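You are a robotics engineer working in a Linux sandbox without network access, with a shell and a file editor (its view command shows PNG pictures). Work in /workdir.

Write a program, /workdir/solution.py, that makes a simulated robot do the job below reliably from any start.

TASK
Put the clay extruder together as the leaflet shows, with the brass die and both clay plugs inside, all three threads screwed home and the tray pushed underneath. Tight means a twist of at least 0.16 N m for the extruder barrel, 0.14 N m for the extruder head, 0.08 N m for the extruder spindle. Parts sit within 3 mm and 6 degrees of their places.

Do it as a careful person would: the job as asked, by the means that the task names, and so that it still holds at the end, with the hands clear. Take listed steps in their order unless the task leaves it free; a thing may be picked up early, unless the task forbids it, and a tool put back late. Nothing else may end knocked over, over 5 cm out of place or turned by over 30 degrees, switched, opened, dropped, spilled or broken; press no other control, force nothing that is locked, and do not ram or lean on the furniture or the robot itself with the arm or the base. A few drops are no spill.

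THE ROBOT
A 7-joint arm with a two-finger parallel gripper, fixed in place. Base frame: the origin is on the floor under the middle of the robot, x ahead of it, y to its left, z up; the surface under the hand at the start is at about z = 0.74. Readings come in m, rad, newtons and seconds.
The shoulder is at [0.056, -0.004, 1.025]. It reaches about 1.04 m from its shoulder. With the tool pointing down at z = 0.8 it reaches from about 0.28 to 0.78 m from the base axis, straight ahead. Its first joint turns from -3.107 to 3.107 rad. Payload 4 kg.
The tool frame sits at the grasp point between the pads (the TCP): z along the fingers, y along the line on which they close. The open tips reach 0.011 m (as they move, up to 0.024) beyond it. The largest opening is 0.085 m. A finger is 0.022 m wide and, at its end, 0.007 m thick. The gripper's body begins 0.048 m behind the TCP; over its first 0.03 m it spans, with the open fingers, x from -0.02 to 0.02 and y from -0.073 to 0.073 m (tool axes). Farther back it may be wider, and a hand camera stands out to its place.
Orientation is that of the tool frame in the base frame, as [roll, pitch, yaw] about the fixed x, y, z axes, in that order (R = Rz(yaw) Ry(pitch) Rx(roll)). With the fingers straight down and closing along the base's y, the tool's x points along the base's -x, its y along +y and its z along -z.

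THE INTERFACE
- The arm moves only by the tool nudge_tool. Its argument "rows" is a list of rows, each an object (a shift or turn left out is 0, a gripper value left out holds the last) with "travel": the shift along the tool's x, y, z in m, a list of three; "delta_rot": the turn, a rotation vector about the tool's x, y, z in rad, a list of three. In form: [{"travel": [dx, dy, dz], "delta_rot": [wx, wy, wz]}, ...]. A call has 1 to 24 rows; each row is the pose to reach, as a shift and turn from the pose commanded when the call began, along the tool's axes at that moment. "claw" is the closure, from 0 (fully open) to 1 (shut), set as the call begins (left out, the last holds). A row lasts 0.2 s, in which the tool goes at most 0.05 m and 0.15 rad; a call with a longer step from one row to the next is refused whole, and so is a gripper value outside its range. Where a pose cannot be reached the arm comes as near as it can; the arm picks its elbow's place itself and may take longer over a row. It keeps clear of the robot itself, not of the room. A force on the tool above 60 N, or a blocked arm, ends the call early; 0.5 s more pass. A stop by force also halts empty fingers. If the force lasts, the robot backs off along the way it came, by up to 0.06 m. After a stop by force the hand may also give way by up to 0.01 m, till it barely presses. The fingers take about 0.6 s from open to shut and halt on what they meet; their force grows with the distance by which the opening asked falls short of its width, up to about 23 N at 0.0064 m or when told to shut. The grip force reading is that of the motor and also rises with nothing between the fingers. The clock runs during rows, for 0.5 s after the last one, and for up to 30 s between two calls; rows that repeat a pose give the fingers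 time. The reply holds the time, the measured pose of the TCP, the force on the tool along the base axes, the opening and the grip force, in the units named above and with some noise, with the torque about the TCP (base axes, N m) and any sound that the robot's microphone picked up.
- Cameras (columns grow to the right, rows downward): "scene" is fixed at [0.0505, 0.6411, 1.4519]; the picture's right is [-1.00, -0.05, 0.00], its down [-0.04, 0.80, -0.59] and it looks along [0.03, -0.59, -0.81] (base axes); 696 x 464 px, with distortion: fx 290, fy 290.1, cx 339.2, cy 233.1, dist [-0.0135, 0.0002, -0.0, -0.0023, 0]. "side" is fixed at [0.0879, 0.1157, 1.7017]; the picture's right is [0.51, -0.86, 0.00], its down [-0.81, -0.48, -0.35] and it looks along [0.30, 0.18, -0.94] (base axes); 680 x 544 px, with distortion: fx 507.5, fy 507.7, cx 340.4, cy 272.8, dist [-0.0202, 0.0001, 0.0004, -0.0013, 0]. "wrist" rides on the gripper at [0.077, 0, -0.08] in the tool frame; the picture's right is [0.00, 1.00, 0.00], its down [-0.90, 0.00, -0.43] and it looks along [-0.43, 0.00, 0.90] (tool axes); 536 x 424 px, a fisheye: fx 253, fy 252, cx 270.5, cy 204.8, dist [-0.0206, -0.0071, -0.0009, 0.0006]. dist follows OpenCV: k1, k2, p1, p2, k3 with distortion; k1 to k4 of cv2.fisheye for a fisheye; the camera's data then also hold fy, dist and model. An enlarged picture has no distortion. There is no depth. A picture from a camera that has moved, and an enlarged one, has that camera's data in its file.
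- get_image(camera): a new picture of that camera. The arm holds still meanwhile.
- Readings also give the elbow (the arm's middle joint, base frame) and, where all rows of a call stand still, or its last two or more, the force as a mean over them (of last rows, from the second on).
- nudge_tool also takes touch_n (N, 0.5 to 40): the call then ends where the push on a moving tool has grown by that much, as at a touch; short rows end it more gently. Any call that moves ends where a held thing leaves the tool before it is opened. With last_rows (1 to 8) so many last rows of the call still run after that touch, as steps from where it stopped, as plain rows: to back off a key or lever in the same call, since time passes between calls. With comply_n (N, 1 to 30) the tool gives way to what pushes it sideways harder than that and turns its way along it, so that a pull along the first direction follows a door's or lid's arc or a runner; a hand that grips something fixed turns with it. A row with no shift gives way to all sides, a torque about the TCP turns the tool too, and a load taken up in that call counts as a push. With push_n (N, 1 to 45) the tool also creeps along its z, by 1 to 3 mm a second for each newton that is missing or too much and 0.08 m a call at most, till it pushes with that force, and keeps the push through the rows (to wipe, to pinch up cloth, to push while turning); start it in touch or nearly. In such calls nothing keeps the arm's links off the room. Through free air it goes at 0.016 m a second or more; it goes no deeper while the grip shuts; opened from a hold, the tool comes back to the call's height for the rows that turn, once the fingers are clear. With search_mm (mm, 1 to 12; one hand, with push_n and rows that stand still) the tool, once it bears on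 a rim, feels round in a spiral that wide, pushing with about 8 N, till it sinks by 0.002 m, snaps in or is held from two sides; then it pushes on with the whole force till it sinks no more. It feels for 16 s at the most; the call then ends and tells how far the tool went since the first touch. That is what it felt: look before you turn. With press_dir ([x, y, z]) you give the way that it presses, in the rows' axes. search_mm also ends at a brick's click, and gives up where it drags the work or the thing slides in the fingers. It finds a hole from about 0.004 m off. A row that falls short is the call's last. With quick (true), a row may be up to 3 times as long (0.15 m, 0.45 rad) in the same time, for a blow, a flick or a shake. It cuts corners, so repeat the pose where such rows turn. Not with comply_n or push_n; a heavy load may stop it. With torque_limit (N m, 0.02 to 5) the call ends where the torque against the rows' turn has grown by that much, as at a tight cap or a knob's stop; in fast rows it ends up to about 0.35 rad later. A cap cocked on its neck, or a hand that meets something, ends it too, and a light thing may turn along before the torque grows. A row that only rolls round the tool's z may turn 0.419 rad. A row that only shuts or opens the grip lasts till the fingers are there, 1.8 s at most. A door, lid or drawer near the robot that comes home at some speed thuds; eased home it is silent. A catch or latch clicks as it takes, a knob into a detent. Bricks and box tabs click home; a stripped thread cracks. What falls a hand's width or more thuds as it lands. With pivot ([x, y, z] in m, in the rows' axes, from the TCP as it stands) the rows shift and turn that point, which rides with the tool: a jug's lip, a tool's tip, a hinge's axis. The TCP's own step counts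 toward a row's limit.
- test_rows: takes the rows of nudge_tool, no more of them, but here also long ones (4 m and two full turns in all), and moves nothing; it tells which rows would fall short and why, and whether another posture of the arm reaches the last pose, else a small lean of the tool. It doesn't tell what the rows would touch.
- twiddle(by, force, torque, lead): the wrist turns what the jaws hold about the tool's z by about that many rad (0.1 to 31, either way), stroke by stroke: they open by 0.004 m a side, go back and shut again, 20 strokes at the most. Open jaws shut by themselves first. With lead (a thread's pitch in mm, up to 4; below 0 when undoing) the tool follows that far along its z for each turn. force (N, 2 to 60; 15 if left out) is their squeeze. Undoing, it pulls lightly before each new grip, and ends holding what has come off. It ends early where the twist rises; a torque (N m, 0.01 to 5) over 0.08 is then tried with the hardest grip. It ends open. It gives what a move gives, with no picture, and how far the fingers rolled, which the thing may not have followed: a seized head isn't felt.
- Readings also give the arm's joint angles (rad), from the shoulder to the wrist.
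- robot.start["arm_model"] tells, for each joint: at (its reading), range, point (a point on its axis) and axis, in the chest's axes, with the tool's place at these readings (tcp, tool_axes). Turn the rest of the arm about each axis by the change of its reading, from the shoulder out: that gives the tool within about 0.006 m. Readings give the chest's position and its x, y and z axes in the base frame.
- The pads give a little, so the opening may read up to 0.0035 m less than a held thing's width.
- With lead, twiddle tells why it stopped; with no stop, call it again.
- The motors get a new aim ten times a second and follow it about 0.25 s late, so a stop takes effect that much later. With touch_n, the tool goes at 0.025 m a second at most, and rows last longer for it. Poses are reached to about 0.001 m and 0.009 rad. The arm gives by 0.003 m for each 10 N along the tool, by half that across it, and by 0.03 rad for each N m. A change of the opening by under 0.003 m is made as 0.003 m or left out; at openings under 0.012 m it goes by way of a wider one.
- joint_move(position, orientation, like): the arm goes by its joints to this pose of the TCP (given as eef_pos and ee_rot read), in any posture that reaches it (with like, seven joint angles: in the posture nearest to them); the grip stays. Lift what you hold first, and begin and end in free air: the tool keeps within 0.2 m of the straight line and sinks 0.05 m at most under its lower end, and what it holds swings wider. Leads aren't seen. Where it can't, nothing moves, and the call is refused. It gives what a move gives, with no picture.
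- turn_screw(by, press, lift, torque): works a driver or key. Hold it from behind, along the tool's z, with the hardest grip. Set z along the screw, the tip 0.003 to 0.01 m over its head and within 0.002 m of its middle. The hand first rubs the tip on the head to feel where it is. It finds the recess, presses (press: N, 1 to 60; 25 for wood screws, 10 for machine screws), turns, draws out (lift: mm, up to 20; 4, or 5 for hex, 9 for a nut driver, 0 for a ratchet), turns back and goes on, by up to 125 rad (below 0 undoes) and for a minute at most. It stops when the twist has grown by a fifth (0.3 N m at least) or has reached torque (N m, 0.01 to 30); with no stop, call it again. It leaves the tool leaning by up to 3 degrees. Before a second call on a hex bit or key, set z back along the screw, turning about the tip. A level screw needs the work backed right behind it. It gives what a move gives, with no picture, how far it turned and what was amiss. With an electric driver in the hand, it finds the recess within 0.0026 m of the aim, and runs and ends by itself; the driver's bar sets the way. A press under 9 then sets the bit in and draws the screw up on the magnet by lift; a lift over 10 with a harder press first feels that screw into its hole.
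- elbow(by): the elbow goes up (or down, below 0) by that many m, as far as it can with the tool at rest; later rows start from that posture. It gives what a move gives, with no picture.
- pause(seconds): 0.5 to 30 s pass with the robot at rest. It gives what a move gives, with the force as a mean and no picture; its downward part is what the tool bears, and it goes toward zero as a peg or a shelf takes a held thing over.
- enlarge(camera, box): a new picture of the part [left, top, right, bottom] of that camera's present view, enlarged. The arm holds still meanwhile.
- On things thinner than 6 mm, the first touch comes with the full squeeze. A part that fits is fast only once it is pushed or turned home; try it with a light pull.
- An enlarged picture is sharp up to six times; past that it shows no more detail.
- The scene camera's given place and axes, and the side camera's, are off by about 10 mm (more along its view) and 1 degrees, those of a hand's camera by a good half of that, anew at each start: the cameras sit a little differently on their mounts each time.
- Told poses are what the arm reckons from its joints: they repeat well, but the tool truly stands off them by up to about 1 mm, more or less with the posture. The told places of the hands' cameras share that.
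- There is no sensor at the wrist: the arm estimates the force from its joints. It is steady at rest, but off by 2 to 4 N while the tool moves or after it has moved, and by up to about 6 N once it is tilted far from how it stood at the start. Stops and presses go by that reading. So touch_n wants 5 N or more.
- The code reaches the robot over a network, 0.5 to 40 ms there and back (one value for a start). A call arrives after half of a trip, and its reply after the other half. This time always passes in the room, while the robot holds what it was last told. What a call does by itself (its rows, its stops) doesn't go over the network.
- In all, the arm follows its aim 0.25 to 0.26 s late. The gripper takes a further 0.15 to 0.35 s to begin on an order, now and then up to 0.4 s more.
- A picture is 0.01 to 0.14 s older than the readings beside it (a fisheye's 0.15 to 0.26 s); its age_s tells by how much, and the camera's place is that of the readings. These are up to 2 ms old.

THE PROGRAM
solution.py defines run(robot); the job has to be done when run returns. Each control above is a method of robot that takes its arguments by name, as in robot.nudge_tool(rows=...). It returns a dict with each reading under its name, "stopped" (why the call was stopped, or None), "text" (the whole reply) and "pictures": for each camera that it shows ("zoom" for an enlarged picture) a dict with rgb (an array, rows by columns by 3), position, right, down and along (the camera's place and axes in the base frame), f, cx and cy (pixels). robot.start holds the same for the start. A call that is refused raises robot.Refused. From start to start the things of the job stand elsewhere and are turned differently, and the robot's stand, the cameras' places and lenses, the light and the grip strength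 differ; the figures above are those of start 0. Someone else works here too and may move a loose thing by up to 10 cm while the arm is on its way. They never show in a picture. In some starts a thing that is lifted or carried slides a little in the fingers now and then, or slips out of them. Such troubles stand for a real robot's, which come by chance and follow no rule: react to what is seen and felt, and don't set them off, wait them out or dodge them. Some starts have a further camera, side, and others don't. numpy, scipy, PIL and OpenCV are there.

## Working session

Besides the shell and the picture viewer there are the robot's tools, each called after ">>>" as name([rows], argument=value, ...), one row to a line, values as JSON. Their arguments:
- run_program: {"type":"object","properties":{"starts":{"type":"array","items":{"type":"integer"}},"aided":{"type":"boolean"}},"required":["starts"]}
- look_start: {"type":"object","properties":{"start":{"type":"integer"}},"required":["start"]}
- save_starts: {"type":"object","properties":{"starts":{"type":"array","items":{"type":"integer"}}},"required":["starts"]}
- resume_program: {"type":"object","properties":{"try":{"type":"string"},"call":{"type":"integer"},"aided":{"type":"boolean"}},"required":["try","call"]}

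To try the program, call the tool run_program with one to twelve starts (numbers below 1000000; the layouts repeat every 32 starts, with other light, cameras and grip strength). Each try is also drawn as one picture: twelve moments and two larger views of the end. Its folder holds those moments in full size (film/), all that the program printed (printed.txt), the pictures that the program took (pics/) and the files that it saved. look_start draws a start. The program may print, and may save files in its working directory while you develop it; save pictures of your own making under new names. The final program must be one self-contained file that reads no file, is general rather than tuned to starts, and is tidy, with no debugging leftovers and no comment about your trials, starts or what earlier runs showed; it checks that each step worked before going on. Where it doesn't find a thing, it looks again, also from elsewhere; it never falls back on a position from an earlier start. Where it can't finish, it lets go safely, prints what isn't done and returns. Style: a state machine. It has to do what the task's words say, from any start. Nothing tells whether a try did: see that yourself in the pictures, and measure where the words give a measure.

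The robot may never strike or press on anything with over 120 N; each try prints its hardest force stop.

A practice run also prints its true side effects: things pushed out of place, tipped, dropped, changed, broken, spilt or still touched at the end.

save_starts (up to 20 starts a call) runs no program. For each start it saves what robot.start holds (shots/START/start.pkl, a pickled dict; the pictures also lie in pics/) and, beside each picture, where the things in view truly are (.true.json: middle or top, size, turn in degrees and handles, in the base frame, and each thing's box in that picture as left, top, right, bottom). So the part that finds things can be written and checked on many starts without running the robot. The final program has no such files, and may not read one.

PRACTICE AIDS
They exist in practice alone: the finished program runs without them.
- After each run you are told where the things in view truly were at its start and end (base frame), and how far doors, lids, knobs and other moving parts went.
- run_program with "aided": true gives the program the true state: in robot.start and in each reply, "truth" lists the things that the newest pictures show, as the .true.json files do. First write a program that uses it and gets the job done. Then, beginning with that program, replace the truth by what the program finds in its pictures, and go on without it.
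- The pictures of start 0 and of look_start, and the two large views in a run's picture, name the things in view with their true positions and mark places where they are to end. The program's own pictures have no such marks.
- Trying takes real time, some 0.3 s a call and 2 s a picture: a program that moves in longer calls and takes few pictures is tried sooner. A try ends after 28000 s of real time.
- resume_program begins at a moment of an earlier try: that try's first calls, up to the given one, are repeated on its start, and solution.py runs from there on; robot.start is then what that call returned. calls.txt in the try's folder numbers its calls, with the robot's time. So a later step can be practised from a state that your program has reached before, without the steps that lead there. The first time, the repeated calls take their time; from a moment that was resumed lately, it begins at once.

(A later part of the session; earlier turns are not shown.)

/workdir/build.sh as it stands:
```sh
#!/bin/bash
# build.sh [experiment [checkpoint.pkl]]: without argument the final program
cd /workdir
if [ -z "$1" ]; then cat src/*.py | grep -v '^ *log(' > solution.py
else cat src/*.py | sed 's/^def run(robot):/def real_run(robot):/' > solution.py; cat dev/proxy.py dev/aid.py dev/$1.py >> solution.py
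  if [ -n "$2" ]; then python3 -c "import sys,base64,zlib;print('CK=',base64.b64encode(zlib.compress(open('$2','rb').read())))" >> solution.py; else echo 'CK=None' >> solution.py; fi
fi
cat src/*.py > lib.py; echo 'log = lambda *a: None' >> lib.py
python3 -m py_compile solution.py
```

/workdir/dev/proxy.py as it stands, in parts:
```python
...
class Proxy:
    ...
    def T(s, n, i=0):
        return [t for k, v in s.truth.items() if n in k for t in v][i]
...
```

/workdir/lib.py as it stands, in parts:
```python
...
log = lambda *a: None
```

>>> run_program(starts=[322,323,325,326,327,328,329,330,331,332], aided=true)

```text
start 322: the program ran to its end; ended at 85 s after 46 calls; force stops 0; side effects: none; picture: runs/021_start322/film.png
truly, at the start (base frame, m): clay extruder stand middle [0.538, 0.42, 0.772], turned -42.0 degrees; brass twig die middle [0.344, 0.396, 0.747], turned -159.0 degrees; grey clay plug middle [0.485, 0.547, 0.751], turned 55.0 degrees; grey clay plug middle [0.3, 0.619, 0.763], turned 135.0 degrees; extruder piston middle [0.15, 0.54, 0.752], turned 171.0 degrees; yellow catch tray middle [0.774, 0.209, 0.762], turned -46.0 degrees; extruder barrel middle [0.649, 0.096, 0.777], turned 117.0 degrees; extruder head middle [0.429, 0.264, 0.753], turned 43.0 degrees; extruder spindle middle [0.656, 0.276, 0.785], turned -46.0 degrees; red star die middle [0.297, 0.496, 0.759], turned -45.0 degrees; blue ribbon die middle [0.176, 0.615, 0.759], turned -45.0 degrees; die ware board middle [0.314, 0.634, 0.746], turned -45.0 degrees
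truly, at the end (base frame, m): clay extruder stand middle [0.538, 0.42, 0.772], turned -42.0 degrees; brass twig die middle [0.344, 0.396, 0.747], turned -159.0 degrees; grey clay plug middle [0.485, 0.547, 0.751], turned 55.0 degrees; grey clay plug middle [0.3, 0.619, 0.763], turned 135.0 degrees; extruder piston middle [0.15, 0.54, 0.752], turned 171.0 degrees; yellow catch tray middle [0.774, 0.209, 0.762], turned -46.0 degrees; extruder barrel middle [0.649, 0.096, 0.777], turned 117.0 degrees; extruder head middle [0.429, 0.264, 0.753], turned 43.0 degrees; extruder spindle middle [0.656, 0.276, 0.785], turned -46.0 degrees; extruder ware board middle [0.704, 0.225, 0.761], turned -46.0 degrees; red star die middle [0.297, 0.496, 0.759], turned -45.0 degrees
teps[0].name if self.steps else '')
    ~~~^^^^^^^^^^^^^^^^^^^^^^^^^^^^^^^^^^^^^^^^^^^^^^^^^^^^^^^^^^^^
  File "solution.py", line 2114, in log
    if a[1] in('FETCH','INSERT','SCREW','REGRIP','PUSH_TRAY','RECOVER'): ckpt(px,A,a[1]+'_'+a[2])
                                                                         ~~~~^^^^^^^^^^^^^^^^^^^^
  File "solution.py", line 2102, in ckpt
    _P(open('ck_%d_%s.pkl' % (px.n, name), 'wb'), 2).dump(obj); log('CKPT', name, px.n)
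    ~~~~~~~~~~~~~~~~~~~~~~~~~~~~~~~~~~~~~~~~~~~~~~~~~~~~~^^^^^
AttributeError: Can't get local object 'experiment.<locals>.hooked'

start 323: the program ran to its end; ended at 101 s after 52 calls; force stops 0; side effects: none; picture: runs/021_start323/film.png
truly, at the start (base frame, m): clay extruder stand middle [0.449, 0.373, 0.772], turned -54.0 degrees; brass twig die middle [0.231, 0.632, 0.759], turned 100.0 degrees; grey clay plug middle [0.416, 0.588, 0.763], turned 45.0 degrees; grey clay plug middle [0.231, 0.544, 0.763], turned 137.0 degrees; extruder piston middle [0.346, 0.31, 0.752], turned 135.0 degrees; yellow catch tray middle [0.698, 0.137, 0.762], turned -48.0 degrees; extruder barrel middle [0.54, 0.302, 0.766], turned 127.0 degrees; extruder head middle [0.401, 0.235, 0.753], turned 44.0 degrees; extruder spindle middle [0.581, 0.207, 0.785], turned -48.0 degrees; blue ribbon die middle [0.107, 0.535, 0.759], turned -43.0 degrees; red star die middle [0.232, 0.42, 0.759], turned -43.0 degrees; die ware board middle [0.244, 0.558, 0.746], turned -43.0 degrees
truly, at the end (base frame, m): clay extruder stand middle [0.449, 0.373, 0.772], turned -54.0 degrees; brass twig die middle [0.231, 0.632, 0.759], turned 100.0 degrees; grey clay plug middle [0.416, 0.588, 0.763], turned 45.0 degrees; grey clay plug middle [0.231, 0.544, 0.763], turned 137.0 degrees; extruder piston middle [0.346, 0.31, 0.752], turned 135.0 degrees; yellow catch tray middle [0.698, 0.137, 0.762], turned -48.0 degrees; extruder barrel middle [0.54, 0.302, 0.766], turned 127.0 degrees; extruder head middle [0.401, 0.235, 0.753], turned 44.0 degrees; extruder spindle middle [0.581, 0.207, 0.785], turned -48.0 degrees; red star die middle [0.232, 0.42, 0.759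], turned -43.0 degrees; die ware board middle [0.244, 0.558, 0.746], turned -43.0 degrees; blue ribbon die middle [0.107, 0.535, 0.759], turned -43.0 degrees; extruder leaflet middle [0.677, 0.589, 0.873], turned -33.0 degrees
teps[0].name if self.steps else '')
    ~~~^^^^^^^^^^^^^^^^^^^^^^^^^^^^^^^^^^^^^^^^^^^^^^^^^^^^^^^^^^^^
  File "solution.py", line 2114, in log
    if a[1] in('FETCH','INSERT','SCREW','REGRIP','PUSH_TRAY','RECOVER'): ckpt(px,A,a[1]+'_'+a[2])
                                                                         ~~~~^^^^^^^^^^^^^^^^^^^^
  File "solution.py", line 2102, in ckpt
    _P(open('ck_%d_%s.pkl' % (px.n, name), 'wb'), 2).dump(obj); log('CKPT', name, px.n)
    ~~~~~~~~~~~~~~~~~~~~~~~~~~~~~~~~~~~~~~~~~~~~~~~~~~~~~^^^^^
AttributeError: Can't get local object 'experiment.<locals>.hooked'

start 325: the program ran to its end; ended at 81 s after 43 calls; force stops 0; side effects: none; picture: runs/021_start325/film.png
truly, at the start (base frame, m): clay extruder stand middle [0.476, 0.366, 0.772], turned -42.0 degrees; brass twig die middle [0.159, 0.595, 0.759], turned 109.0 degrees; grey clay plug middle [0.288, 0.598, 0.763], turned 169.0 degrees; grey clay plug middle [0.232, 0.531, 0.763], turned 136.0 degrees; extruder piston middle [0.19, 0.46, 0.764], turned -98.0 degrees; yellow catch tray middle [0.704, 0.138, 0.762], turned -45.0 degrees; extruder barrel middle [0.522, 0.157, 0.777], turned -14.0 degrees; extruder head middle [0.608, 0.4, 0.753], turned -61.0 degrees; extruder spindle middle [0.583, 0.202, 0.785], turned -45.0 degrees; red star die middle [0.23, 0.408, 0.759], turned -44.0 degrees; die ware board middle [0.246, 0.546, 0.746], turned -44.0 degrees; blue ribbon die middle [0.109, 0.527, 0.759], turned -44.0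 degrees; extruder ware board middle [0.633, 0.152, 0.761], turned -45.0 degrees
truly, at the end (base frame, m): clay extruder stand middle [0.476, 0.366, 0.772], turned -42.0 degrees; brass twig die middle [0.159, 0.595, 0.759], turned 109.0 degrees; grey clay plug middle [0.288, 0.598, 0.763], turned 169.0 degrees; grey clay plug middle [0.232, 0.531, 0.763], turned 136.0 degrees; extruder piston middle [0.19, 0.46, 0.764], turned -98.0 degrees; yellow catch tray middle [0.704, 0.138, 0.762], turned -45.0 degrees; extruder barrel middle [0.522, 0.157, 0.777], turned -14.0 degrees; extruder head middle [0.608, 0.4, 0.753], turned -61.0 degrees; extruder spindle middle [0.583, 0.202, 0.785], turned -45.0 degrees; extruder ware board middle [0.633, 0.152, 0.761], turned -45.0 degrees; extruder leaflet middle [0.685, 0.577, 0.873], turned -45.0 degrees; red star die middle [0.23, 0.408, 0.759], turned -44.0 degrees
teps[0].name if self.steps else '')
    ~~~^^^^^^^^^^^^^^^^^^^^^^^^^^^^^^^^^^^^^^^^^^^^^^^^^^^^^^^^^^^^
  File "solution.py", line 2114, in log
    if a[1] in('FETCH','INSERT','SCREW','REGRIP','PUSH_TRAY','RECOVER'): ckpt(px,A,a[1]+'_'+a[2])
                                                                         ~~~~^^^^^^^^^^^^^^^^^^^^
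  File "solution.py", line 2102, in ckpt
    _P(open('ck_%d_%s.pkl' % (px.n, name), 'wb'), 2).dump(obj); log('CKPT', name, px.n)
    ~~~~~~~~~~~~~~~~~~~~~~~~~~~~~~~~~~~~~~~~~~~~~~~~~~~~~^^^^^
AttributeError: Can't get local object 'experiment.<locals>.hooked'

start 326: the program ran to its end; ended at 89 s after 49 calls; force stops 0; side effects: none; picture: runs/021_start326/film.png
truly, at the start (base frame, m): clay extruder stand middle [0.493, 0.42, 0.772], turned -40.0 degrees; brass twig die middle [0.326, 0.649, 0.759], turned 168.0 degrees; grey clay plug middle [0.387, 0.591, 0.763], turned -5.0 degrees; grey clay plug middle [0.277, 0.568, 0.763], turned 131.0 degrees; extruder piston middle [0.417, 0.335, 0.752], turned 177.0 degrees; yellow catch tray middle [0.73, 0.164, 0.762], turned -45.0 degrees; extruder barrel middle [0.582, 0.353, 0.766], turned 134.0 degrees; extruder head middle [0.778, 0.266, 0.765], turned -58.0 degrees; extruder spindle middle [0.61, 0.227, 0.785], turned -45.0 degrees; blue ribbon die middle [0.154, 0.573, 0.759], turned -49.0 degrees; red star die middle [0.265, 0.445, 0.759], turned -49.0 degrees; die ware board middle [0.293, 0.582, 0.746], turned -49.0 degrees
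truly, at the end (base frame, m): clay extruder stand middle [0.493, 0.42, 0.772], turned -40.0 degrees; brass twig die middle [0.326, 0.649, 0.759], turned 168.0 degrees; grey clay plug middle [0.387, 0.591, 0.763], turned -5.0 degrees; grey clay plug middle [0.277, 0.568, 0.763], turned 131.0 degrees; extruder piston middle [0.417, 0.335, 0.752], turned 177.0 degrees; yellow catch tray middle [0.73, 0.164, 0.762], turned -45.0 degrees; extruder barrel middle [0.582, 0.353, 0.766], turned 134.0 degrees; extruder head middle [0.778, 0.266, 0.765], turned -58.0 degrees; extruder spindle middle [0.61, 0.227, 0.785], turned -45.0 degrees; red star die middle [0.265, 0.445, 0.759], turned -49.0 degrees; die ware board middle [0.293, 0.582, 0.746], turned -49.0 degrees; blue ribbon die middle [0.154, 0.573, 0.759], turned -49.0 degrees; extruder leaflet middle [0.7, 0.616, 0.873], turned -38.0 degrees
teps[0].name if self.steps else '')
    ~~~^^^^^^^^^^^^^^^^^^^^^^^^^^^^^^^^^^^^^^^^^^^^^^^^^^^^^^^^^^^^
  File "solution.py", line 2114, in log
    if a[1] in('FETCH','INSERT','SCREW','REGRIP','PUSH_TRAY','RECOVER'): ckpt(px,A,a[1]+'_'+a[2])
                                                                         ~~~~^^^^^^^^^^^^^^^^^^^^
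  File "solution.py", line 2102, in ckpt
    _P(open('ck_%d_%s.pkl' % (px.n, name), 'wb'), 2).dump(obj); log('CKPT', name, px.n)
    ~~~~~~~~~~~~~~~~~~~~~~~~~~~~~~~~~~~~~~~~~~~~~~~~~~~~~^^^^^
AttributeError: Can't get local object 'experiment.<locals>.hooked'

start 327: the program ran to its end; ended at 85 s after 45 calls; force stops 0; side effects: none; picture: runs/021_start327/film.png
truly, at the start (base frame, m): clay extruder stand middle [0.439, 0.376, 0.772], turned -49.0 degrees; brass twig die middle [0.323, 0.575, 0.759], turned -172.0 degrees; grey clay plug middle [0.48, 0.511, 0.751], turned 161.0 degrees; grey clay plug middle [0.226, 0.54, 0.763], turned 131.0 degrees; extruder piston middle [0.338, 0.301, 0.752], turned 169.0 degrees; yellow catch tray middle [0.704, 0.133, 0.762], turned -48.0 degrees; extruder barrel middle [0.727, 0.298, 0.773], turned 42.0 degrees; extruder head middle [0.493, 0.22, 0.762], turned 8.0 degrees; extruder spindle middle [0.588, 0.203, 0.785], turned -48.0 degrees; red star die middle [0.213, 0.417, 0.759], turned -49.0 degrees; blue ribbon die middle [0.103, 0.546, 0.759], turned -49.0 degrees; die ware board middle [0.241, 0.553, 0.746], turned -49.0 degrees
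truly, at the end (base frame, m): clay extruder stand middle [0.439, 0.376, 0.772], turned -49.0 degrees; brass twig die middle [0.323, 0.575, 0.759], turned -172.0 degrees; grey clay plug middle [0.48, 0.511, 0.751], turned 161.0 degrees; grey clay plug middle [0.226, 0.54, 0.763], turned 131.0 degrees; extruder piston middle [0.338, 0.301, 0.752], turned 169.0 degrees; yellow catch tray middle [0.704, 0.133, 0.762], turned -48.0 degrees; extruder barrel middle [0.727, 0.298, 0.773], turned 42.0 degrees; extruder head middle [0.493, 0.22, 0.762], turned 8.0 degrees; extruder spindle middle [0.588, 0.203, 0.785], turned -48.0 degrees; extruder ware board middle [0.635, 0.151, 0.761], turned -48.0 degrees; extruder leaflet middle [0.678, 0.595, 0.873], turned -39.0 degrees; red star die middle [0.213, 0.417, 0.759], turned -49.0 degrees
teps[0].name if self.steps else '')
    ~~~^^^^^^^^^^^^^^^^^^^^^^^^^^^^^^^^^^^^^^^^^^^^^^^^^^^^^^^^^^^^
  File "solution.py", line 2114, in log
    if a[1] in('FETCH','INSERT','SCREW','REGRIP','PUSH_TRAY','RECOVER'): ckpt(px,A,a[1]+'_'+a[2])
                                                                         ~~~~^^^^^^^^^^^^^^^^^^^^
  File "solution.py", line 2102, in ckpt
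    _P(open('ck_%d_%s.pkl' % (px.n, name), 'wb'), 2).dump(obj); log('CKPT', name, px.n)
    ~~~~~~~~~~~~~~~~~~~~~~~~~~~~~~~~~~~~~~~~~~~~~~~~~~~~~^^^^^
AttributeError: Can't get local object 'experiment.<locals>.hooked'

start 328: the program ran to its end; ended at 78 s after 44 calls; force stops 0; side effects: none; picture: runs/021_start328/film.png
truly, at the start (base frame, m): clay extruder stand middle [0.372, 0.426, 0.772], turned -65.0 degrees; brass twig die middle [0.322, 0.57, 0.759], turned -84.0 degrees; grey clay plug middle [0.134, 0.503, 0.763], turned -126.0 degrees; grey clay plug middle [0.123, 0.57, 0.763], turned 129.0 degrees; extruder piston middle [0.251, 0.618, 0.764], turned -108.0 degrees; yellow catch tray middle [0.587, 0.163, 0.762], turned -45.0 degrees; extruder barrel middle [0.463, 0.043, 0.777], turned 169.0 degrees; extruder head middle [0.283, 0.18, 0.753], turned 3.0 degrees; extruder spindle middle [0.467, 0.226, 0.785], turned -45.0 degrees; red star die middle [0.106, 0.447, 0.759], turned -51.0 degrees; blue ribbon die middle [0.0, 0.58, 0.759], turned -51.0 degrees; die ware board middle [0.139, 0.582, 0.746], turned -51.0 degrees
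truly, at the end (base frame, m): clay extruder stand middle [0.372, 0.426, 0.772], turned -65.0 degrees; brass twig die middle [0.322, 0.57, 0.759], turned -84.0 degrees; grey clay plug middle [0.134, 0.503, 0.763], turned -126.0 degrees; grey clay plug middle [0.123, 0.57, 0.763], turned 129.0 degrees; extruder piston middle [0.251, 0.618, 0.764], turned -108.0 degrees; yellow catch tray middle [0.587, 0.163, 0.762], turned -45.0 degrees; extruder barrel middle [0.463, 0.043, 0.777], turned 169.0 degrees; extruder head middle [0.283, 0.18, 0.753], turned 3.0 degrees; extruder spindle middle [0.467, 0.226, 0.785], turned -45.0 degrees; extruder ware board middle [0.516, 0.177, 0.761], turned -45.0 degrees
teps[0].name if self.steps else '')
    ~~~^^^^^^^^^^^^^^^^^^^^^^^^^^^^^^^^^^^^^^^^^^^^^^^^^^^^^^^^^^^^
  File "solution.py", line 2114, in log
    if a[1] in('FETCH','INSERT','SCREW','REGRIP','PUSH_TRAY','RECOVER'): ckpt(px,A,a[1]+'_'+a[2])
                                                                         ~~~~^^^^^^^^^^^^^^^^^^^^
  File "solution.py", line 2102, in ckpt
    _P(open('ck_%d_%s.pkl' % (px.n, name), 'wb'), 2).dump(obj); log('CKPT', name, px.n)
    ~~~~~~~~~~~~~~~~~~~~~~~~~~~~~~~~~~~~~~~~~~~~~~~~~~~~~^^^^^
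AttributeError: Can't get local object 'experiment.<locals>.hooked'

start 329: the program ran to its end; ended at 81 s after 44 calls; force stops 0; side effects: none; picture: runs/021_start329/film.png
truly, at the start (base frame, m): clay extruder stand middle [0.499, 0.412, 0.772], turned -42.0 degrees; brass twig die middle [0.321, 0.494, 0.759], turned 95.0 degrees; grey clay plug middle [0.588, 0.469, 0.751], turned 54.0 degrees; grey clay plug middle [0.256, 0.577, 0.763], turned 126.0 degrees; extruder piston middle [0.224, 0.629, 0.764], turned 39.0 degrees; yellow catch tray middle [0.73, 0.172, 0.762], turned -51.0 degrees; extruder barrel middle [0.815, 0.134, 0.773], turned -57.0 degrees; extruder head middle [0.446, 0.285, 0.753], turned 113.0 degrees; extruder spindle middle [0.618, 0.248, 0.785], turned -51.0 degrees; extruder ware board middle [0.662, 0.193, 0.761], turned -51.0 degrees
truly, at the end (base frame, m): clay extruder stand middle [0.499, 0.412, 0.772], turned -42.0 degrees; brass twig die middle [0.321, 0.494, 0.759], turned 95.0 degrees; grey clay plug middle [0.588, 0.469, 0.751], turned 54.0 degrees; grey clay plug middle [0.256, 0.577, 0.763], turned 126.0 degrees; extruder piston middle [0.224, 0.629, 0.764], turned 39.0 degrees; yellow catch tray middle [0.73, 0.172, 0.762], turned -51.0 degrees; extruder barrel middle [0.815, 0.134, 0.773], turned -57.0 degrees; extruder head middle [0.446, 0.285, 0.753], turned 113.0 degrees; extruder spindle middle [0.618, 0.248, 0.785], turned -51.0 degrees; extruder ware board middle [0.662, 0.193, 0.761], turned -51.0 degrees
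teps[0].name if self.steps else '')
    ~~~^^^^^^^^^^^^^^^^^^^^^^^^^^^^^^^^^^^^^^^^^^^^^^^^^^^^^^^^^^^^
  File "solution.py", line 2114, in log
    if a[1] in('FETCH','INSERT','SCREW','REGRIP','PUSH_TRAY','RECOVER'): ckpt(px,A,a[1]+'_'+a[2])
                                                                         ~~~~^^^^^^^^^^^^^^^^^^^^
  File "solution.py", line 2102, in ckpt
    _P(open('ck_%d_%s.pkl' % (px.n, name), 'wb'), 2).dump(obj); log('CKPT', name, px.n)
    ~~~~~~~~~~~~~~~~~~~~~~~~~~~~~~~~~~~~~~~~~~~~~~~~~~~~~^^^^^
AttributeError: Can't get local object 'experiment.<locals>.hooked'

start 330: the program ran to its end; ended at 83 s after 45 calls; force stops 0; side effects: none; picture: runs/021_start330/film.png
truly, at the start (base frame, m): clay extruder stand middle [0.463, 0.451, 0.772], turned -32.0 degrees; brass twig die middle [0.281, 0.437, 0.747], turned -165.0 degrees; grey clay plug middle [0.327, 0.325, 0.751], turned 27.0 degrees; grey clay plug middle [0.231, 0.614, 0.763], turned 138.0 degrees; extruder piston middle [0.279, 0.656, 0.764], turned 102.0 degrees; yellow catch tray middle [0.704, 0.209, 0.762], turned -45.0 degrees; extruder barrel middle [0.635, 0.106, 0.777], turned 93.0 degrees; extruder head middle [0.676, 0.33, 0.765], turned 160.0 degrees; extruder spindle middle [0.583, 0.272, 0.785], turned -45.0 degrees; red star die middle [0.234, 0.49, 0.759], turned -42.0 degrees
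truly, at the end (base frame, m): clay extruder stand middle [0.463, 0.451, 0.772], turned -32.0 degrees; brass twig die middle [0.281, 0.437, 0.747], turned -165.0 degrees; grey clay plug middle [0.327, 0.325, 0.751], turned 27.0 degrees; grey clay plug middle [0.231, 0.614, 0.763], turned 138.0 degrees; extruder piston middle [0.279, 0.656, 0.764], turned 102.0 degrees; yellow catch tray middle [0.704, 0.209, 0.762], turned -45.0 degrees; extruder barrel middle [0.635, 0.106, 0.777], turned 93.0 degrees; extruder head middle [0.676, 0.33, 0.765], turned 160.0 degrees; extruder spindle middle [0.583, 0.272, 0.785], turned -45.0 degrees; red star die middle [0.234, 0.49, 0.759], turned -42.0 degrees; die ware board middle [0.245, 0.629, 0.746], turned -42.0 degrees; extruder ware board middle [0.633, 0.223, 0.761], turned -45.0 degrees; blue ribbon die middle [0.108, 0.605, 0.759], turned -42.0 degrees; extruder leaflet middle [0.691, 0.65, 0.873], turned -39.0 degrees
teps[0].name if self.steps else '')
    ~~~^^^^^^^^^^^^^^^^^^^^^^^^^^^^^^^^^^^^^^^^^^^^^^^^^^^^^^^^^^^^
  File "solution.py", line 2114, in log
    if a[1] in('FETCH','INSERT','SCREW','REGRIP','PUSH_TRAY','RECOVER'): ckpt(px,A,a[1]+'_'+a[2])
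                                                                         ~~~~^^^^^^^^^^^^^^^^^^^^
  File "solution.py", line 2102, in ckpt
    _P(open('ck_%d_%s.pkl' % (px.n, name), 'wb'), 2).dump(obj); log('CKPT', name, px.n)
    ~~~~~~~~~~~~~~~~~~~~~~~~~~~~~~~~~~~~~~~~~~~~~~~~~~~~~^^^^^
AttributeError: Can't get local object 'experiment.<locals>.hooked'

start 331: the program ran to its end; ended at 78 s after 43 calls; force stops 0; side effects: none; picture: runs/021_start331/film.png
truly, at the start (base frame, m): clay extruder stand middle [0.502, 0.327, 0.772], turned -63.0 degrees; brass twig die middle [0.333, 0.193, 0.747], turned 27.0 degrees; grey clay plug middle [0.375, 0.454, 0.763], turned -170.0 degrees; grey clay plug middle [0.265, 0.52, 0.763], turned 119.0 degrees; extruder piston middle [0.362, 0.257, 0.752], turned 106.0 degrees; yellow catch tray middle [0.738, 0.099, 0.762], turned -42.0 degrees; extruder barrel middle [0.584, -0.01, 0.777], turned -11.0 degrees; extruder head middle [0.493, 0.111, 0.765], turned -69.0 degrees; extruder spindle middle [0.615, 0.157, 0.785], turned -42.0 degrees; red star die middle [0.227, 0.402, 0.759], turned -61.0 degrees; blue ribbon die middle [0.145, 0.551, 0.759], turned -61.0 degrees; die ware board middle [0.283, 0.53, 0.746], turned -61.0 degrees
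truly, at the end (base frame, m): clay extruder stand middle [0.502, 0.327, 0.772], turned -63.0 degrees; brass twig die middle [0.333, 0.193, 0.747], turned 27.0 degrees; grey clay plug middle [0.375, 0.454, 0.763], turned -170.0 degrees; grey clay plug middle [0.265, 0.52, 0.763], turned 119.0 degrees; extruder piston middle [0.362, 0.257, 0.752], turned 106.0 degrees; yellow catch tray middle [0.738, 0.099, 0.762], turned -42.0 degrees; extruder barrel middle [0.584, -0.01, 0.777], turned -11.0 degrees; extruder head middle [0.493, 0.111, 0.765], turned -69.0 degrees; extruder spindle middle [0.615, 0.157, 0.785], turned -42.0 degrees; die ware board middle [0.283, 0.53, 0.746], turned -61.0 degrees; red star die middle [0.227, 0.402, 0.759], turned -61.0 degrees; blue ribbon die middle [0.145, 0.551, 0.759], turned -61.0 degrees; extruder leaflet middle [0.72, 0.564, 0.873], turned -48.0 degrees; yellow kingfisher t-shirt middle [0.406, 0.829, 0.772], its own corners (two of the hem, then the upper outer ends) [[0.353, 0.77, 0.741], [0.398, 0.827, 0.741], [0.51, 0.794, 0.741], [0.313, 0.845, 0.741]], the middle of its top edge [0.481, 0.872, 0.745], 20% lying open
teps[0].name if self.steps else '')
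    ~~~^^^^^^^^^^^^^^^^^^^^^^^^^^^^^^^^^^^^^^^^^^^^^^^^^^^^^^^^^^^^
  File "solution.py", line 2114, in log
    if a[1] in('FETCH','INSERT','SCREW','REGRIP','PUSH_TRAY','RECOVER'): ckpt(px,A,a[1]+'_'+a[2])
                                                                         ~~~~^^^^^^^^^^^^^^^^^^^^
  File "solution.py", line 2102, in ckpt
    _P(open('ck_%d_%s.pkl' % (px.n, name), 'wb'), 2).dump(obj); log('CKPT', name, px.n)
    ~~~~~~~~~~~~~~~~~~~~~~~~~~~~~~~~~~~~~~~~~~~~~~~~~~~~~^^^^^
AttributeError: Can't get local object 'experiment.<locals>.hooked'

start 332: the program ran to its end; ended at 136 s after 74 calls; force stops 0; side effects: none; picture: runs/021_start332/film.png
truly, at the start (base frame, m): clay extruder stand middle [0.491, 0.354, 0.772], turned -51.0 degrees; brass twig die middle [0.181, 0.373, 0.752], turned -25.0 degrees; grey clay plug middle [0.339, 0.532, 0.763], turned -7.0 degrees; grey clay plug middle [0.279, 0.491, 0.763], turned 138.0 degrees; extruder piston middle [0.333, 0.412, 0.764], turned 22.0 degrees; yellow catch tray middle [0.739, 0.103, 0.762], turned -45.0 degrees; extruder barrel middle [0.573, 0.093, 0.777], turned 87.0 degrees; extruder head middle [0.672, -0.084, 0.761], turned 48.0 degrees; extruder spindle middle [0.619, 0.166, 0.785], turned -45.0 degrees; red star die middle [0.283, 0.368, 0.759], turned -42.0 degrees; die ware board middle [0.292, 0.506, 0.746], turned -42.0 degrees; blue ribbon die middle [0.156, 0.481, 0.759], turned -42.0 degrees
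truly, at the end (base frame, m): clay extruder stand middle [0.491, 0.354, 0.772], turned -51.0 degrees; brass twig die middle [0.181, 0.373, 0.752], turned -25.0 degrees; grey clay plug middle [0.339, 0.532, 0.763], turned -7.0 degrees; grey clay plug middle [0.279, 0.491, 0.763], turned 138.0 degrees; extruder piston middle [0.333, 0.412, 0.764], turned 22.0 degrees; yellow catch tray middle [0.739, 0.103, 0.762], turned -45.0 degrees; extruder barrel middle [0.573, 0.093, 0.777], turned 87.0 degrees; extruder head middle [0.672, -0.084, 0.761], turned 48.0 degrees; extruder spindle middle [0.619, 0.166, 0.785], turned -45.0 degrees; die ware board middle [0.292, 0.506, 0.746], turned -42.0 degrees; blue ribbon die middle [0.156, 0.481, 0.759], turned -42.0 degrees; red star die middle [0.283, 0.368, 0.759], turned -42.0 degrees; yellow kingfisher t-shirt middle [0.406, 0.829, 0.772], its own corners (two of the hem, then the upper outer ends) [[0.353, 0.77, 0.741], [0.398, 0.827, 0.741], [0.51, 0.794, 0.741], [0.313, 0.845, 0.741]], the middle of its top edge [0.481, 0.872, 0.745], 20% lying open; extruder leaflet middle [0.721, 0.544, 0.873], turned -50.0 degrees
teps[0].name if self.steps else '')
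    ~~~^^^^^^^^^^^^^^^^^^^^^^^^^^^^^^^^^^^^^^^^^^^^^^^^^^^^^^^^^^^^
  File "solution.py", line 2114, in log
    if a[1] in('FETCH','INSERT','SCREW','REGRIP','PUSH_TRAY','RECOVER'): ckpt(px,A,a[1]+'_'+a[2])
                                                                         ~~~~^^^^^^^^^^^^^^^^^^^^
  File "solution.py", line 2102, in ckpt
    _P(open('ck_%d_%s.pkl' % (px.n, name), 'wb'), 2).dump(obj); log('CKPT', name, px.n)
    ~~~~~~~~~~~~~~~~~~~~~~~~~~~~~~~~~~~~~~~~~~~~~~~~~~~~~^^^^^
AttributeError: Can't get local object 'experiment.<locals>.hooked'
```

```bash
cd /workdir; sed -i "/ckpt(px,A/d" dev/tight.py; ./build.sh tight; sed -n 1,32p dev/tight.py
```

```text
def experiment(px):
    global log
    A=Assembly(px); plain=log
    def log(*a):
        plain(*a)
        if a and a[0]=='==':
            px.tag=a[1]+' '+a[2]
            px.save()
    nxt=A.next_step
    def hooked():
        step=A.step
        if step.torque and not getattr(A,'_did_'+step.name,False):
            setattr(A,'_did_'+step.name,True)
            A.tight=False; A.foot=step.seat
            A.regrip(); arm=A.arm
            a0=arm.aim; res=[]
            for shut in (False,True):
                if shut:
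                    arm.follow(arm.line(arm.aim,a0@spun(0.1))); arm.follow(arm.line(arm.aim,a0)+[a0]); arm.set_opening(0)
                else:
                    arm.follow(arm.line(arm.aim,a0@spun(0.1))); arm.follow(arm.line(arm.aim,a0)+[a0])
                arm.call('pause',seconds=1.0); r0=arm.pose; out=[(0,px.state['moment'][2])]; arm.aim=a0
                for d in [0.01,0.02,0.03,0.04,0.05,0.06,0.08,0.1,0.13,0.16,0.2,0.3,0.45,0.6,0.8]:
                    arm.follow([a0@spun(-d)]*3)
                    out.append((float(round(-rotvec(r0.R.T@arm.pose.R)[2],3)),px.state['moment'][2]))
                plain('UNDO',step.name,shut,out)
            arm.follow(arm.line(arm.aim,a0@spun(-0.7)))
            return State.SCREW
        return nxt()
    A.next_step=hooked
    A.run()
_fs=fit_shape
```

>>> run_program(starts=[322,323,325,326,327,328], aided=true)

```text
start 322: the program ran to its end; ended at 922 s after 437 calls; force stops 0; side effects: none; picture: runs/022_start322/film.png
truly, at the start (base frame, m): clay extruder stand middle [0.538, 0.42, 0.772], turned -42.0 degrees; brass twig die middle [0.344, 0.396, 0.747], turned -159.0 degrees; grey clay plug middle [0.485, 0.547, 0.751], turned 55.0 degrees; grey clay plug middle [0.3, 0.619, 0.763], turned 135.0 degrees; extruder piston middle [0.15, 0.54, 0.752], turned 171.0 degrees; yellow catch tray middle [0.774, 0.209, 0.762], turned -46.0 degrees; extruder barrel middle [0.649, 0.096, 0.777], turned 117.0 degrees; extruder head middle [0.429, 0.264, 0.753], turned 43.0 degrees; extruder spindle middle [0.656, 0.276, 0.785], turned -46.0 degrees; red star die middle [0.297, 0.496, 0.759], turned -45.0 degrees; blue ribbon die middle [0.176, 0.615, 0.759], turned -45.0 degrees; die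 ware board middle [0.314, 0.634, 0.746], turned -45.0 degrees
truly, at the end (base frame, m): clay extruder stand middle [0.538, 0.42, 0.772], turned -42.0 degrees; brass twig die middle [0.538, 0.421, 0.807], turned 174.0 degrees; grey clay plug middle [0.539, 0.42, 0.848], turned 1.0 degrees; grey clay plug middle [0.537, 0.42, 0.825], turned 86.0 degrees; extruder piston middle [0.538, 0.42, 0.872], turned 156.0 degrees; yellow catch tray middle [0.523, 0.404, 0.761], turned 138.0 degrees; extruder barrel middle [0.538, 0.42, 0.838], turned 153.0 degrees; extruder head middle [0.538, 0.42, 0.885], turned 118.0 degrees; extruder spindle middle [0.538, 0.42, 0.918], turned -29.0 degrees; red star die middle [0.297, 0.496, 0.759], turned -45.0 degrees
The extruder is assembled.

start 323: the program ran to its end; ended at 947 s after 464 calls; force stops 0; side effects: none; picture: runs/022_start323/film.png
truly, at the start (base frame, m): clay extruder stand middle [0.449, 0.373, 0.772], turned -54.0 degrees; brass twig die middle [0.231, 0.632, 0.759], turned 100.0 degrees; grey clay plug middle [0.416, 0.588, 0.763], turned 45.0 degrees; grey clay plug middle [0.231, 0.544, 0.763], turned 137.0 degrees; extruder piston middle [0.346, 0.31, 0.752], turned 135.0 degrees; yellow catch tray middle [0.698, 0.137, 0.762], turned -48.0 degrees; extruder barrel middle [0.54, 0.302, 0.766], turned 127.0 degrees; extruder head middle [0.401, 0.235, 0.753], turned 44.0 degrees; extruder spindle middle [0.581, 0.207, 0.785], turned -48.0 degrees; blue ribbon die middle [0.107, 0.535, 0.759], turned -43.0 degrees; red star die middle [0.232, 0.42, 0.759], turned -43.0 degrees; die ware board middle [0.244, 0.558, 0.746], turned -43.0 degrees
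truly, at the end (base frame, m): clay extruder stand middle [0.449, 0.372, 0.772], turned -54.0 degrees; brass twig die middle [0.449, 0.372, 0.807], turned 62.0 degrees; grey clay plug middle [0.448, 0.372, 0.848], turned -109.0 degrees; grey clay plug middle [0.447, 0.372, 0.825], turned 94.0 degrees; extruder piston middle [0.449, 0.373, 0.872], turned 96.0 degrees; yellow catch tray middle [0.43, 0.36, 0.761], turned 127.0 degrees; extruder barrel middle [0.449, 0.372, 0.838], turned 105.0 degrees; extruder head middle [0.449, 0.372, 0.885], turned 106.0 degrees; extruder spindle middle [0.449, 0.372, 0.918], turned 21.0 degrees; red star die middle [0.232, 0.42, 0.759], turned -43.0 degrees; die ware board middle [0.244, 0.558, 0.746], turned -43.0 degrees; extruder ware board middle [0.628, 0.155, 0.761], turned -48.0 degrees
The extruder is assembled.

start 325: the program ran to its end; ended at 960 s after 442 calls; force stops 0; side effects: none; picture: runs/022_start325/film.png
truly, at the start (base frame, m): clay extruder stand middle [0.476, 0.366, 0.772], turned -42.0 degrees; brass twig die middle [0.159, 0.595, 0.759], turned 109.0 degrees; grey clay plug middle [0.288, 0.598, 0.763], turned 169.0 degrees; grey clay plug middle [0.232, 0.531, 0.763], turned 136.0 degrees; extruder piston middle [0.19, 0.46, 0.764], turned -98.0 degrees; yellow catch tray middle [0.704, 0.138, 0.762], turned -45.0 degrees; extruder barrel middle [0.522, 0.157, 0.777], turned -14.0 degrees; extruder head middle [0.608, 0.4, 0.753], turned -61.0 degrees; extruder spindle middle [0.583, 0.202, 0.785], turned -45.0 degrees; red star die middle [0.23, 0.408, 0.759], turned -44.0 degrees; die ware board middle [0.246, 0.546, 0.746], turned -44.0 degrees; blue ribbon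 die middle [0.109, 0.527, 0.759], turned -44.0 degrees; extruder ware board middle [0.633, 0.152, 0.761], turned -45.0 degrees
truly, at the end (base frame, m): clay extruder stand middle [0.475, 0.366, 0.772], turned -44.0 degrees; brass twig die middle [0.475, 0.366, 0.807], turned 79.0 degrees; grey clay plug middle [0.476, 0.367, 0.848], turned 136.0 degrees; grey clay plug middle [0.475, 0.365, 0.825], turned 95.0 degrees; extruder piston middle [0.476, 0.365, 0.872], turned -153.0 degrees; yellow catch tray middle [0.46, 0.35, 0.761], turned 136.0 degrees; extruder barrel middle [0.475, 0.366, 0.838], turned 135.0 degrees; extruder head middle [0.475, 0.366, 0.885], turned -5.0 degrees; extruder spindle middle [0.475, 0.366, 0.918], turned 13.0 degrees; red star die middle [0.23, 0.408, 0.759], turned -44.0 degrees; extruder ware board middle [0.633, 0.152, 0.761], turned -45.0 degrees; die ware board middle [0.246, 0.546, 0.746], turned -44.0 degrees
The extruder is assembled.

start 326: the program ran to its end; ended at 932 s after 442 calls; force stops 0; side effects: none; picture: runs/022_start326/film.png
truly, at the start (base frame, m): clay extruder stand middle [0.493, 0.42, 0.772], turned -40.0 degrees; brass twig die middle [0.326, 0.649, 0.759], turned 168.0 degrees; grey clay plug middle [0.387, 0.591, 0.763], turned -5.0 degrees; grey clay plug middle [0.277, 0.568, 0.763], turned 131.0 degrees; extruder piston middle [0.417, 0.335, 0.752], turned 177.0 degrees; yellow catch tray middle [0.73, 0.164, 0.762], turned -45.0 degrees; extruder barrel middle [0.582, 0.353, 0.766], turned 134.0 degrees; extruder head middle [0.778, 0.266, 0.765], turned -58.0 degrees; extruder spindle middle [0.61, 0.227, 0.785], turned -45.0 degrees; blue ribbon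 die middle [0.154, 0.573, 0.759], turned -49.0 degrees; red star die middle [0.265, 0.445, 0.759], turned -49.0 degrees; die ware board middle [0.293, 0.582, 0.746], turned -49.0 degrees
truly, at the end (base frame, m): clay extruder stand middle [0.493, 0.42, 0.772], turned -40.0 degrees; brass twig die middle [0.493, 0.42, 0.807], turned 141.0 degrees; grey clay plug middle [0.494, 0.42, 0.848], turned -14.0 degrees; grey clay plug middle [0.494, 0.419, 0.825], turned 92.0 degrees; extruder piston middle [0.493, 0.421, 0.872], turned -145.0 degrees; yellow catch tray middle [0.478, 0.403, 0.761], turned 140.0 degrees; extruder barrel middle [0.493, 0.42, 0.838], turned 98.0 degrees; extruder head middle [0.493, 0.42, 0.885], turned 8.0 degrees; extruder spindle middle [0.493, 0.42, 0.918], turned 18.0 degrees; red star die middle [0.265, 0.445, 0.759], turned -49.0 degrees; die ware board middle [0.293, 0.582, 0.746], turned -49.0 degrees; extruder ware board middle [0.66, 0.177, 0.761], turned -45.0 degrees
The extruder is assembled.

start 327: the program ran to its end; ended at 1008 s after 490 calls; force stops 0; side effects: none; picture: runs/022_start327/film.png
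truly, at the start (base frame, m): clay extruder stand middle [0.439, 0.376, 0.772], turned -49.0 degrees; brass twig die middle [0.323, 0.575, 0.759], turned -172.0 degrees; grey clay plug middle [0.48, 0.511, 0.751], turned 161.0 degrees; grey clay plug middle [0.226, 0.54, 0.763], turned 131.0 degrees; extruder piston middle [0.338, 0.301, 0.752], turned 169.0 degrees; yellow catch tray middle [0.704, 0.133, 0.762], turned -48.0 degrees; extruder barrel middle [0.727, 0.298, 0.773], turned 42.0 degrees; extruder head middle [0.493, 0.22, 0.762], turned 8.0 degrees; extruder spindle middle [0.588, 0.203, 0.785], turned -48.0 degrees; red star die middle [0.213, 0.417, 0.759], turned -49.0 degrees; blue ribbon die middle [0.103, 0.546, 0.759], turned -49.0 degrees; die ware board middle [0.241, 0.553, 0.746], turned -49.0 degrees
truly, at the end (base frame, m): clay extruder stand middle [0.439, 0.376, 0.772], turned -49.0 degrees; brass twig die middle [0.44, 0.375, 0.807], turned 170.0 degrees; grey clay plug middle [0.439, 0.375, 0.848], turned 158.0 degrees; grey clay plug middle [0.44, 0.376, 0.825], turned 97.0 degrees; extruder piston middle [0.44, 0.375, 0.872], turned 139.0 degrees; yellow catch tray middle [0.423, 0.361, 0.761], turned 131.0 degrees; extruder barrel middle [0.439, 0.376, 0.838], turned -69.0 degrees; extruder head middle [0.439, 0.376, 0.885], turned 162.0 degrees; extruder spindle middle [0.439, 0.376, 0.918], turned 25.0 degrees; red star die middle [0.213, 0.417, 0.759], turned -49.0 degrees; die ware board middle [0.241, 0.553, 0.746], turned -49.0 degrees
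The extruder is assembled.

start 328: the program ran to its end; ended at 1158 s after 586 calls; force stops 0; side effects: none; picture: runs/022_start328/film.png
truly, at the start (base frame, m): clay extruder stand middle [0.372, 0.426, 0.772], turned -65.0 degrees; brass twig die middle [0.322, 0.57, 0.759], turned -84.0 degrees; grey clay plug middle [0.134, 0.503, 0.763], turned -126.0 degrees; grey clay plug middle [0.123, 0.57, 0.763], turned 129.0 degrees; extruder piston middle [0.251, 0.618, 0.764], turned -108.0 degrees; yellow catch tray middle [0.587, 0.163, 0.762], turned -45.0 degrees; extruder barrel middle [0.463, 0.043, 0.777], turned 169.0 degrees; extruder head middle [0.283, 0.18, 0.753], turned 3.0 degrees; extruder spindle middle [0.467, 0.226, 0.785], turned -45.0 degrees; red star die middle [0.106, 0.447, 0.759], turned -51.0 degrees; blue ribbon die middle [0.0, 0.58, 0.759], turned -51.0 degrees; die ware board middle [0.139, 0.582, 0.746], turned -51.0 degrees
truly, at the end (base frame, m): clay extruder stand middle [0.372, 0.426, 0.772], turned -65.0 degrees; brass twig die middle [0.372, 0.427, 0.807], turned -55.0 degrees; grey clay plug middle [0.372, 0.427, 0.825], turned -145.0 degrees; grey clay plug middle [0.371, 0.427, 0.848], turned 82.0 degrees; extruder piston middle [0.372, 0.426, 0.872], turned -130.0 degrees; yellow catch tray middle [0.352, 0.417, 0.761], turned 115.0 degrees; extruder barrel middle [0.372, 0.426, 0.838], turned -70.0 degrees; extruder head middle [0.372, 0.426, 0.885], turned 87.0 degrees; extruder spindle middle [0.372, 0.426, 0.918], turned 37.0 degrees; red star die middle [0.106, 0.448, 0.759], turned -51.0 degrees; die ware board middle [0.138, 0.583, 0.746], turned -51.0 degrees; extruder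 ware board middle [0.516, 0.177, 0.761], turned -45.0 degrees; extruder leaflet middle [0.545, 0.615, 0.873], turned -42.0 degrees
fetch: lifting the die was stopped: stopped in row 5: the held thing left the tool; the commanded pose is now the measured one
insert: the arm was stopped on its way: stopped in row 7: the held thing left the tool; the commanded pose is now the measured one
fetch: lifting the spindle was stopped: stopped in row 5: the held thing left the tool; the commanded pose is now the measured one
The extruder is assembled.
```

```bash
cd /workdir; python3 - <<'E'
import re,glob,numpy as np
import matplotlib; matplotlib.use('Agg'); import matplotlib.pyplot as plt
fig,ax=plt.subplots(1,3,figsize=(15,5))
for f in sorted(glob.glob('runs/022_start*/log.txt')):
    L=[l for l in open(f) if l.startswith('UNDO')]
    for l in L:
        _,name,shut,rest=l.split(' ',3); a=np.array(eval(rest))
        k=['barrel','head','spindle'].index(name)
        ax[k].plot(np.arange(len(a)),a[:,1],'r.-' if shut=='True' else 'b.:'); ax[k].set_title(name)
        if f.endswith('322/log.txt'): print(name,shut,a.T.round(3).tolist())
plt.savefig('v/a.png',dpi=70)
E
```

```text
Traceback (most recent call last):
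  File "<stdin>", line 2, in <module>
ModuleNotFoundError: No module named 'matplotlib'
```

```bash
cd /workdir; python3 - <<'E'
import re,glob,numpy as np
np.set_printoptions(linewidth=200,suppress=True)
for name in ['barrel','head','spindle']:
  print(name)
  for f in sorted(glob.glob('runs/022_start*/log.txt')):
    L=[np.array(eval(l.split(' ',3)[3])) for l in open(f) if l.startswith('UNDO '+name)]
    print(f[-11:-8],'open',(L[0][:,1]*100).round().astype(int),'shut',(L[1][:,1]*100).round().astype(int))
  print('   ang',L[1][:,0])
E
```

```text
barrel
322 open [ 6 -3  0  0  0  3 14  9 13  3  8 -5 -2  3  0  5] shut [ -3 -25 -34 -33 -29 -30 -29 -31 -27 -21 -22 -17 -15  -5  -4  -2]
323 open [ -8 -10  -5   3   4  -3  -8  -4   1   3  -9  -2  -6  -5  -5   0] shut [ -4 -28 -33 -25 -20 -21 -28 -21 -27 -33 -15 -30 -20  -6   5  -8]
325 open [-17 -14 -11 -15 -15   1  -9 -10 -12 -20 -14 -29  -1 -12 -31   1] shut [-21 -49 -59 -43 -40 -40 -36 -42 -43 -38 -35 -32 -22 -11 -17 -11]
326 open [-12 -12 -17 -13  -8 -11 -17 -22  -7  -7 -12 -15 -12  -8  -6   0] shut [ -1 -27 -33 -35 -28 -28 -29 -28 -25 -19 -26 -23 -13 -14 -10 -12]
327 open [ -9  -4  -5  -9 -10  -8  -7  -4  -5  -7  -6  -2  -8  -5 -10  -9] shut [  0 -25 -30 -30 -28 -29 -30 -30 -25 -32 -30 -27 -15 -20 -10 -10]
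328 open [ -7 -13  -9 -12 -18 -21 -12  -9 -16 -15 -17 -15   3  -9 -11 -19] shut [ -8 -33 -41 -38 -35 -30 -36 -39 -35 -38 -38 -33 -26 -15 -10  -3]
   ang [0.    0.001 0.009 0.02  0.029 0.037 0.046 0.07  0.089 0.121 0.151 0.189 0.299 0.446 0.599 0.798]
head
322 open [-4 -2 -3  6  6  5  4  2  0 -1 -2 -7  9  0  2  4] shut [ -5 -23 -26 -27 -26 -32 -31 -33 -20 -14 -18 -18 -13   0  -7  -2]
323 open [ 2 10  3  6 13  1 -6  2 -9 -2 -3  2 -6 11 -7  2] shut [  0 -20 -33 -24 -26 -19 -18 -21 -18 -10 -14 -22 -12 -23 -10  15]
325 open [-15 -16  -6  -8 -12  -6 -18  -8 -25 -18 -27 -14  -6 -19 -21 -20] shut [ -4 -27 -33 -36 -27 -34 -39 -33 -33 -37 -34 -46 -25  -9 -10  -8]
326 open [-18 -13  -5 -11  -9   0  -3 -14 -13 -11 -18 -12  -8  -9 -11 -14] shut [ -4 -26 -32 -27 -26 -30 -37 -41 -37 -33 -20 -26 -22 -17 -13 -29]
327 open [5 6 3 4 4 7 3 2 4 1 4 3 1 5 3 0] shut [ -6 -26 -31 -30 -32 -34 -32 -31 -29 -33 -31 -30 -15  -2 -10  -6]
328 open [-13  -7 -12 -11 -19 -16 -14 -11  -9   1  -5   6  -5 -10 -20 -11] shut [-27 -49 -50 -54 -51 -53 -51 -43 -37 -28 -30 -21 -21 -18 -24  -8]
   ang [0.    0.003 0.014 0.023 0.033 0.045 0.056 0.075 0.096 0.126 0.154 0.195 0.298 0.452 0.6   0.8  ]
spindle
322 open [ 8  7  8  1 -2 -5 -7 -6 -1 -8 -8 -1  6  3  4  5] shut [  2  -8 -13 -17 -15 -14 -14 -13 -16  -9  -5  -4   6  -8   1  -2]
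323 open [ -6  -2  -2   2  -4  -4  -6   7   4   2 -10   4  -3  -3  -2  -3] shut [  0 -16 -19 -22 -19 -20 -29 -20 -28   0 -10 -23   6  -8  -2  -2]
325 open [-13 -18 -20 -24 -26 -23 -35 -10  -9 -10 -26 -16 -16 -31 -30 -16] shut [  1 -23 -38 -26 -31 -24 -28 -28 -32 -24 -17 -21 -30 -15 -11 -20]
326 open [ -6  -7 -16 -11 -13  -1 -10 -11  -9 -15 -18  -6 -12 -12  -5 -15] shut [ -9 -20 -19 -19 -14 -17 -27 -23 -21 -28 -18 -24 -18  -9   0 -16]
327 open [11 13 11  7  7  4  6  6  7  6  4  7  3  5 -2 -3] shut [ -3 -13 -12 -15 -17 -18 -18 -19 -11 -11 -13 -16  -8  -8  -7 -12]
328 open [ -9  -4 -14 -17 -14 -10  -6  -7  -9 -13  -3 -11  -3 -13  -6 -12] shut [-11 -25 -24 -21 -24 -20 -18 -16 -18 -14 -17 -22 -11 -11 -14 -12]
   ang [0.    0.005 0.014 0.03  0.035 0.041 0.054 0.077 0.096 0.127 0.153 0.195 0.3   0.446 0.6   0.798]
```

```bash
cd /workdir; ./build.sh full
```

```text
(no output)
```

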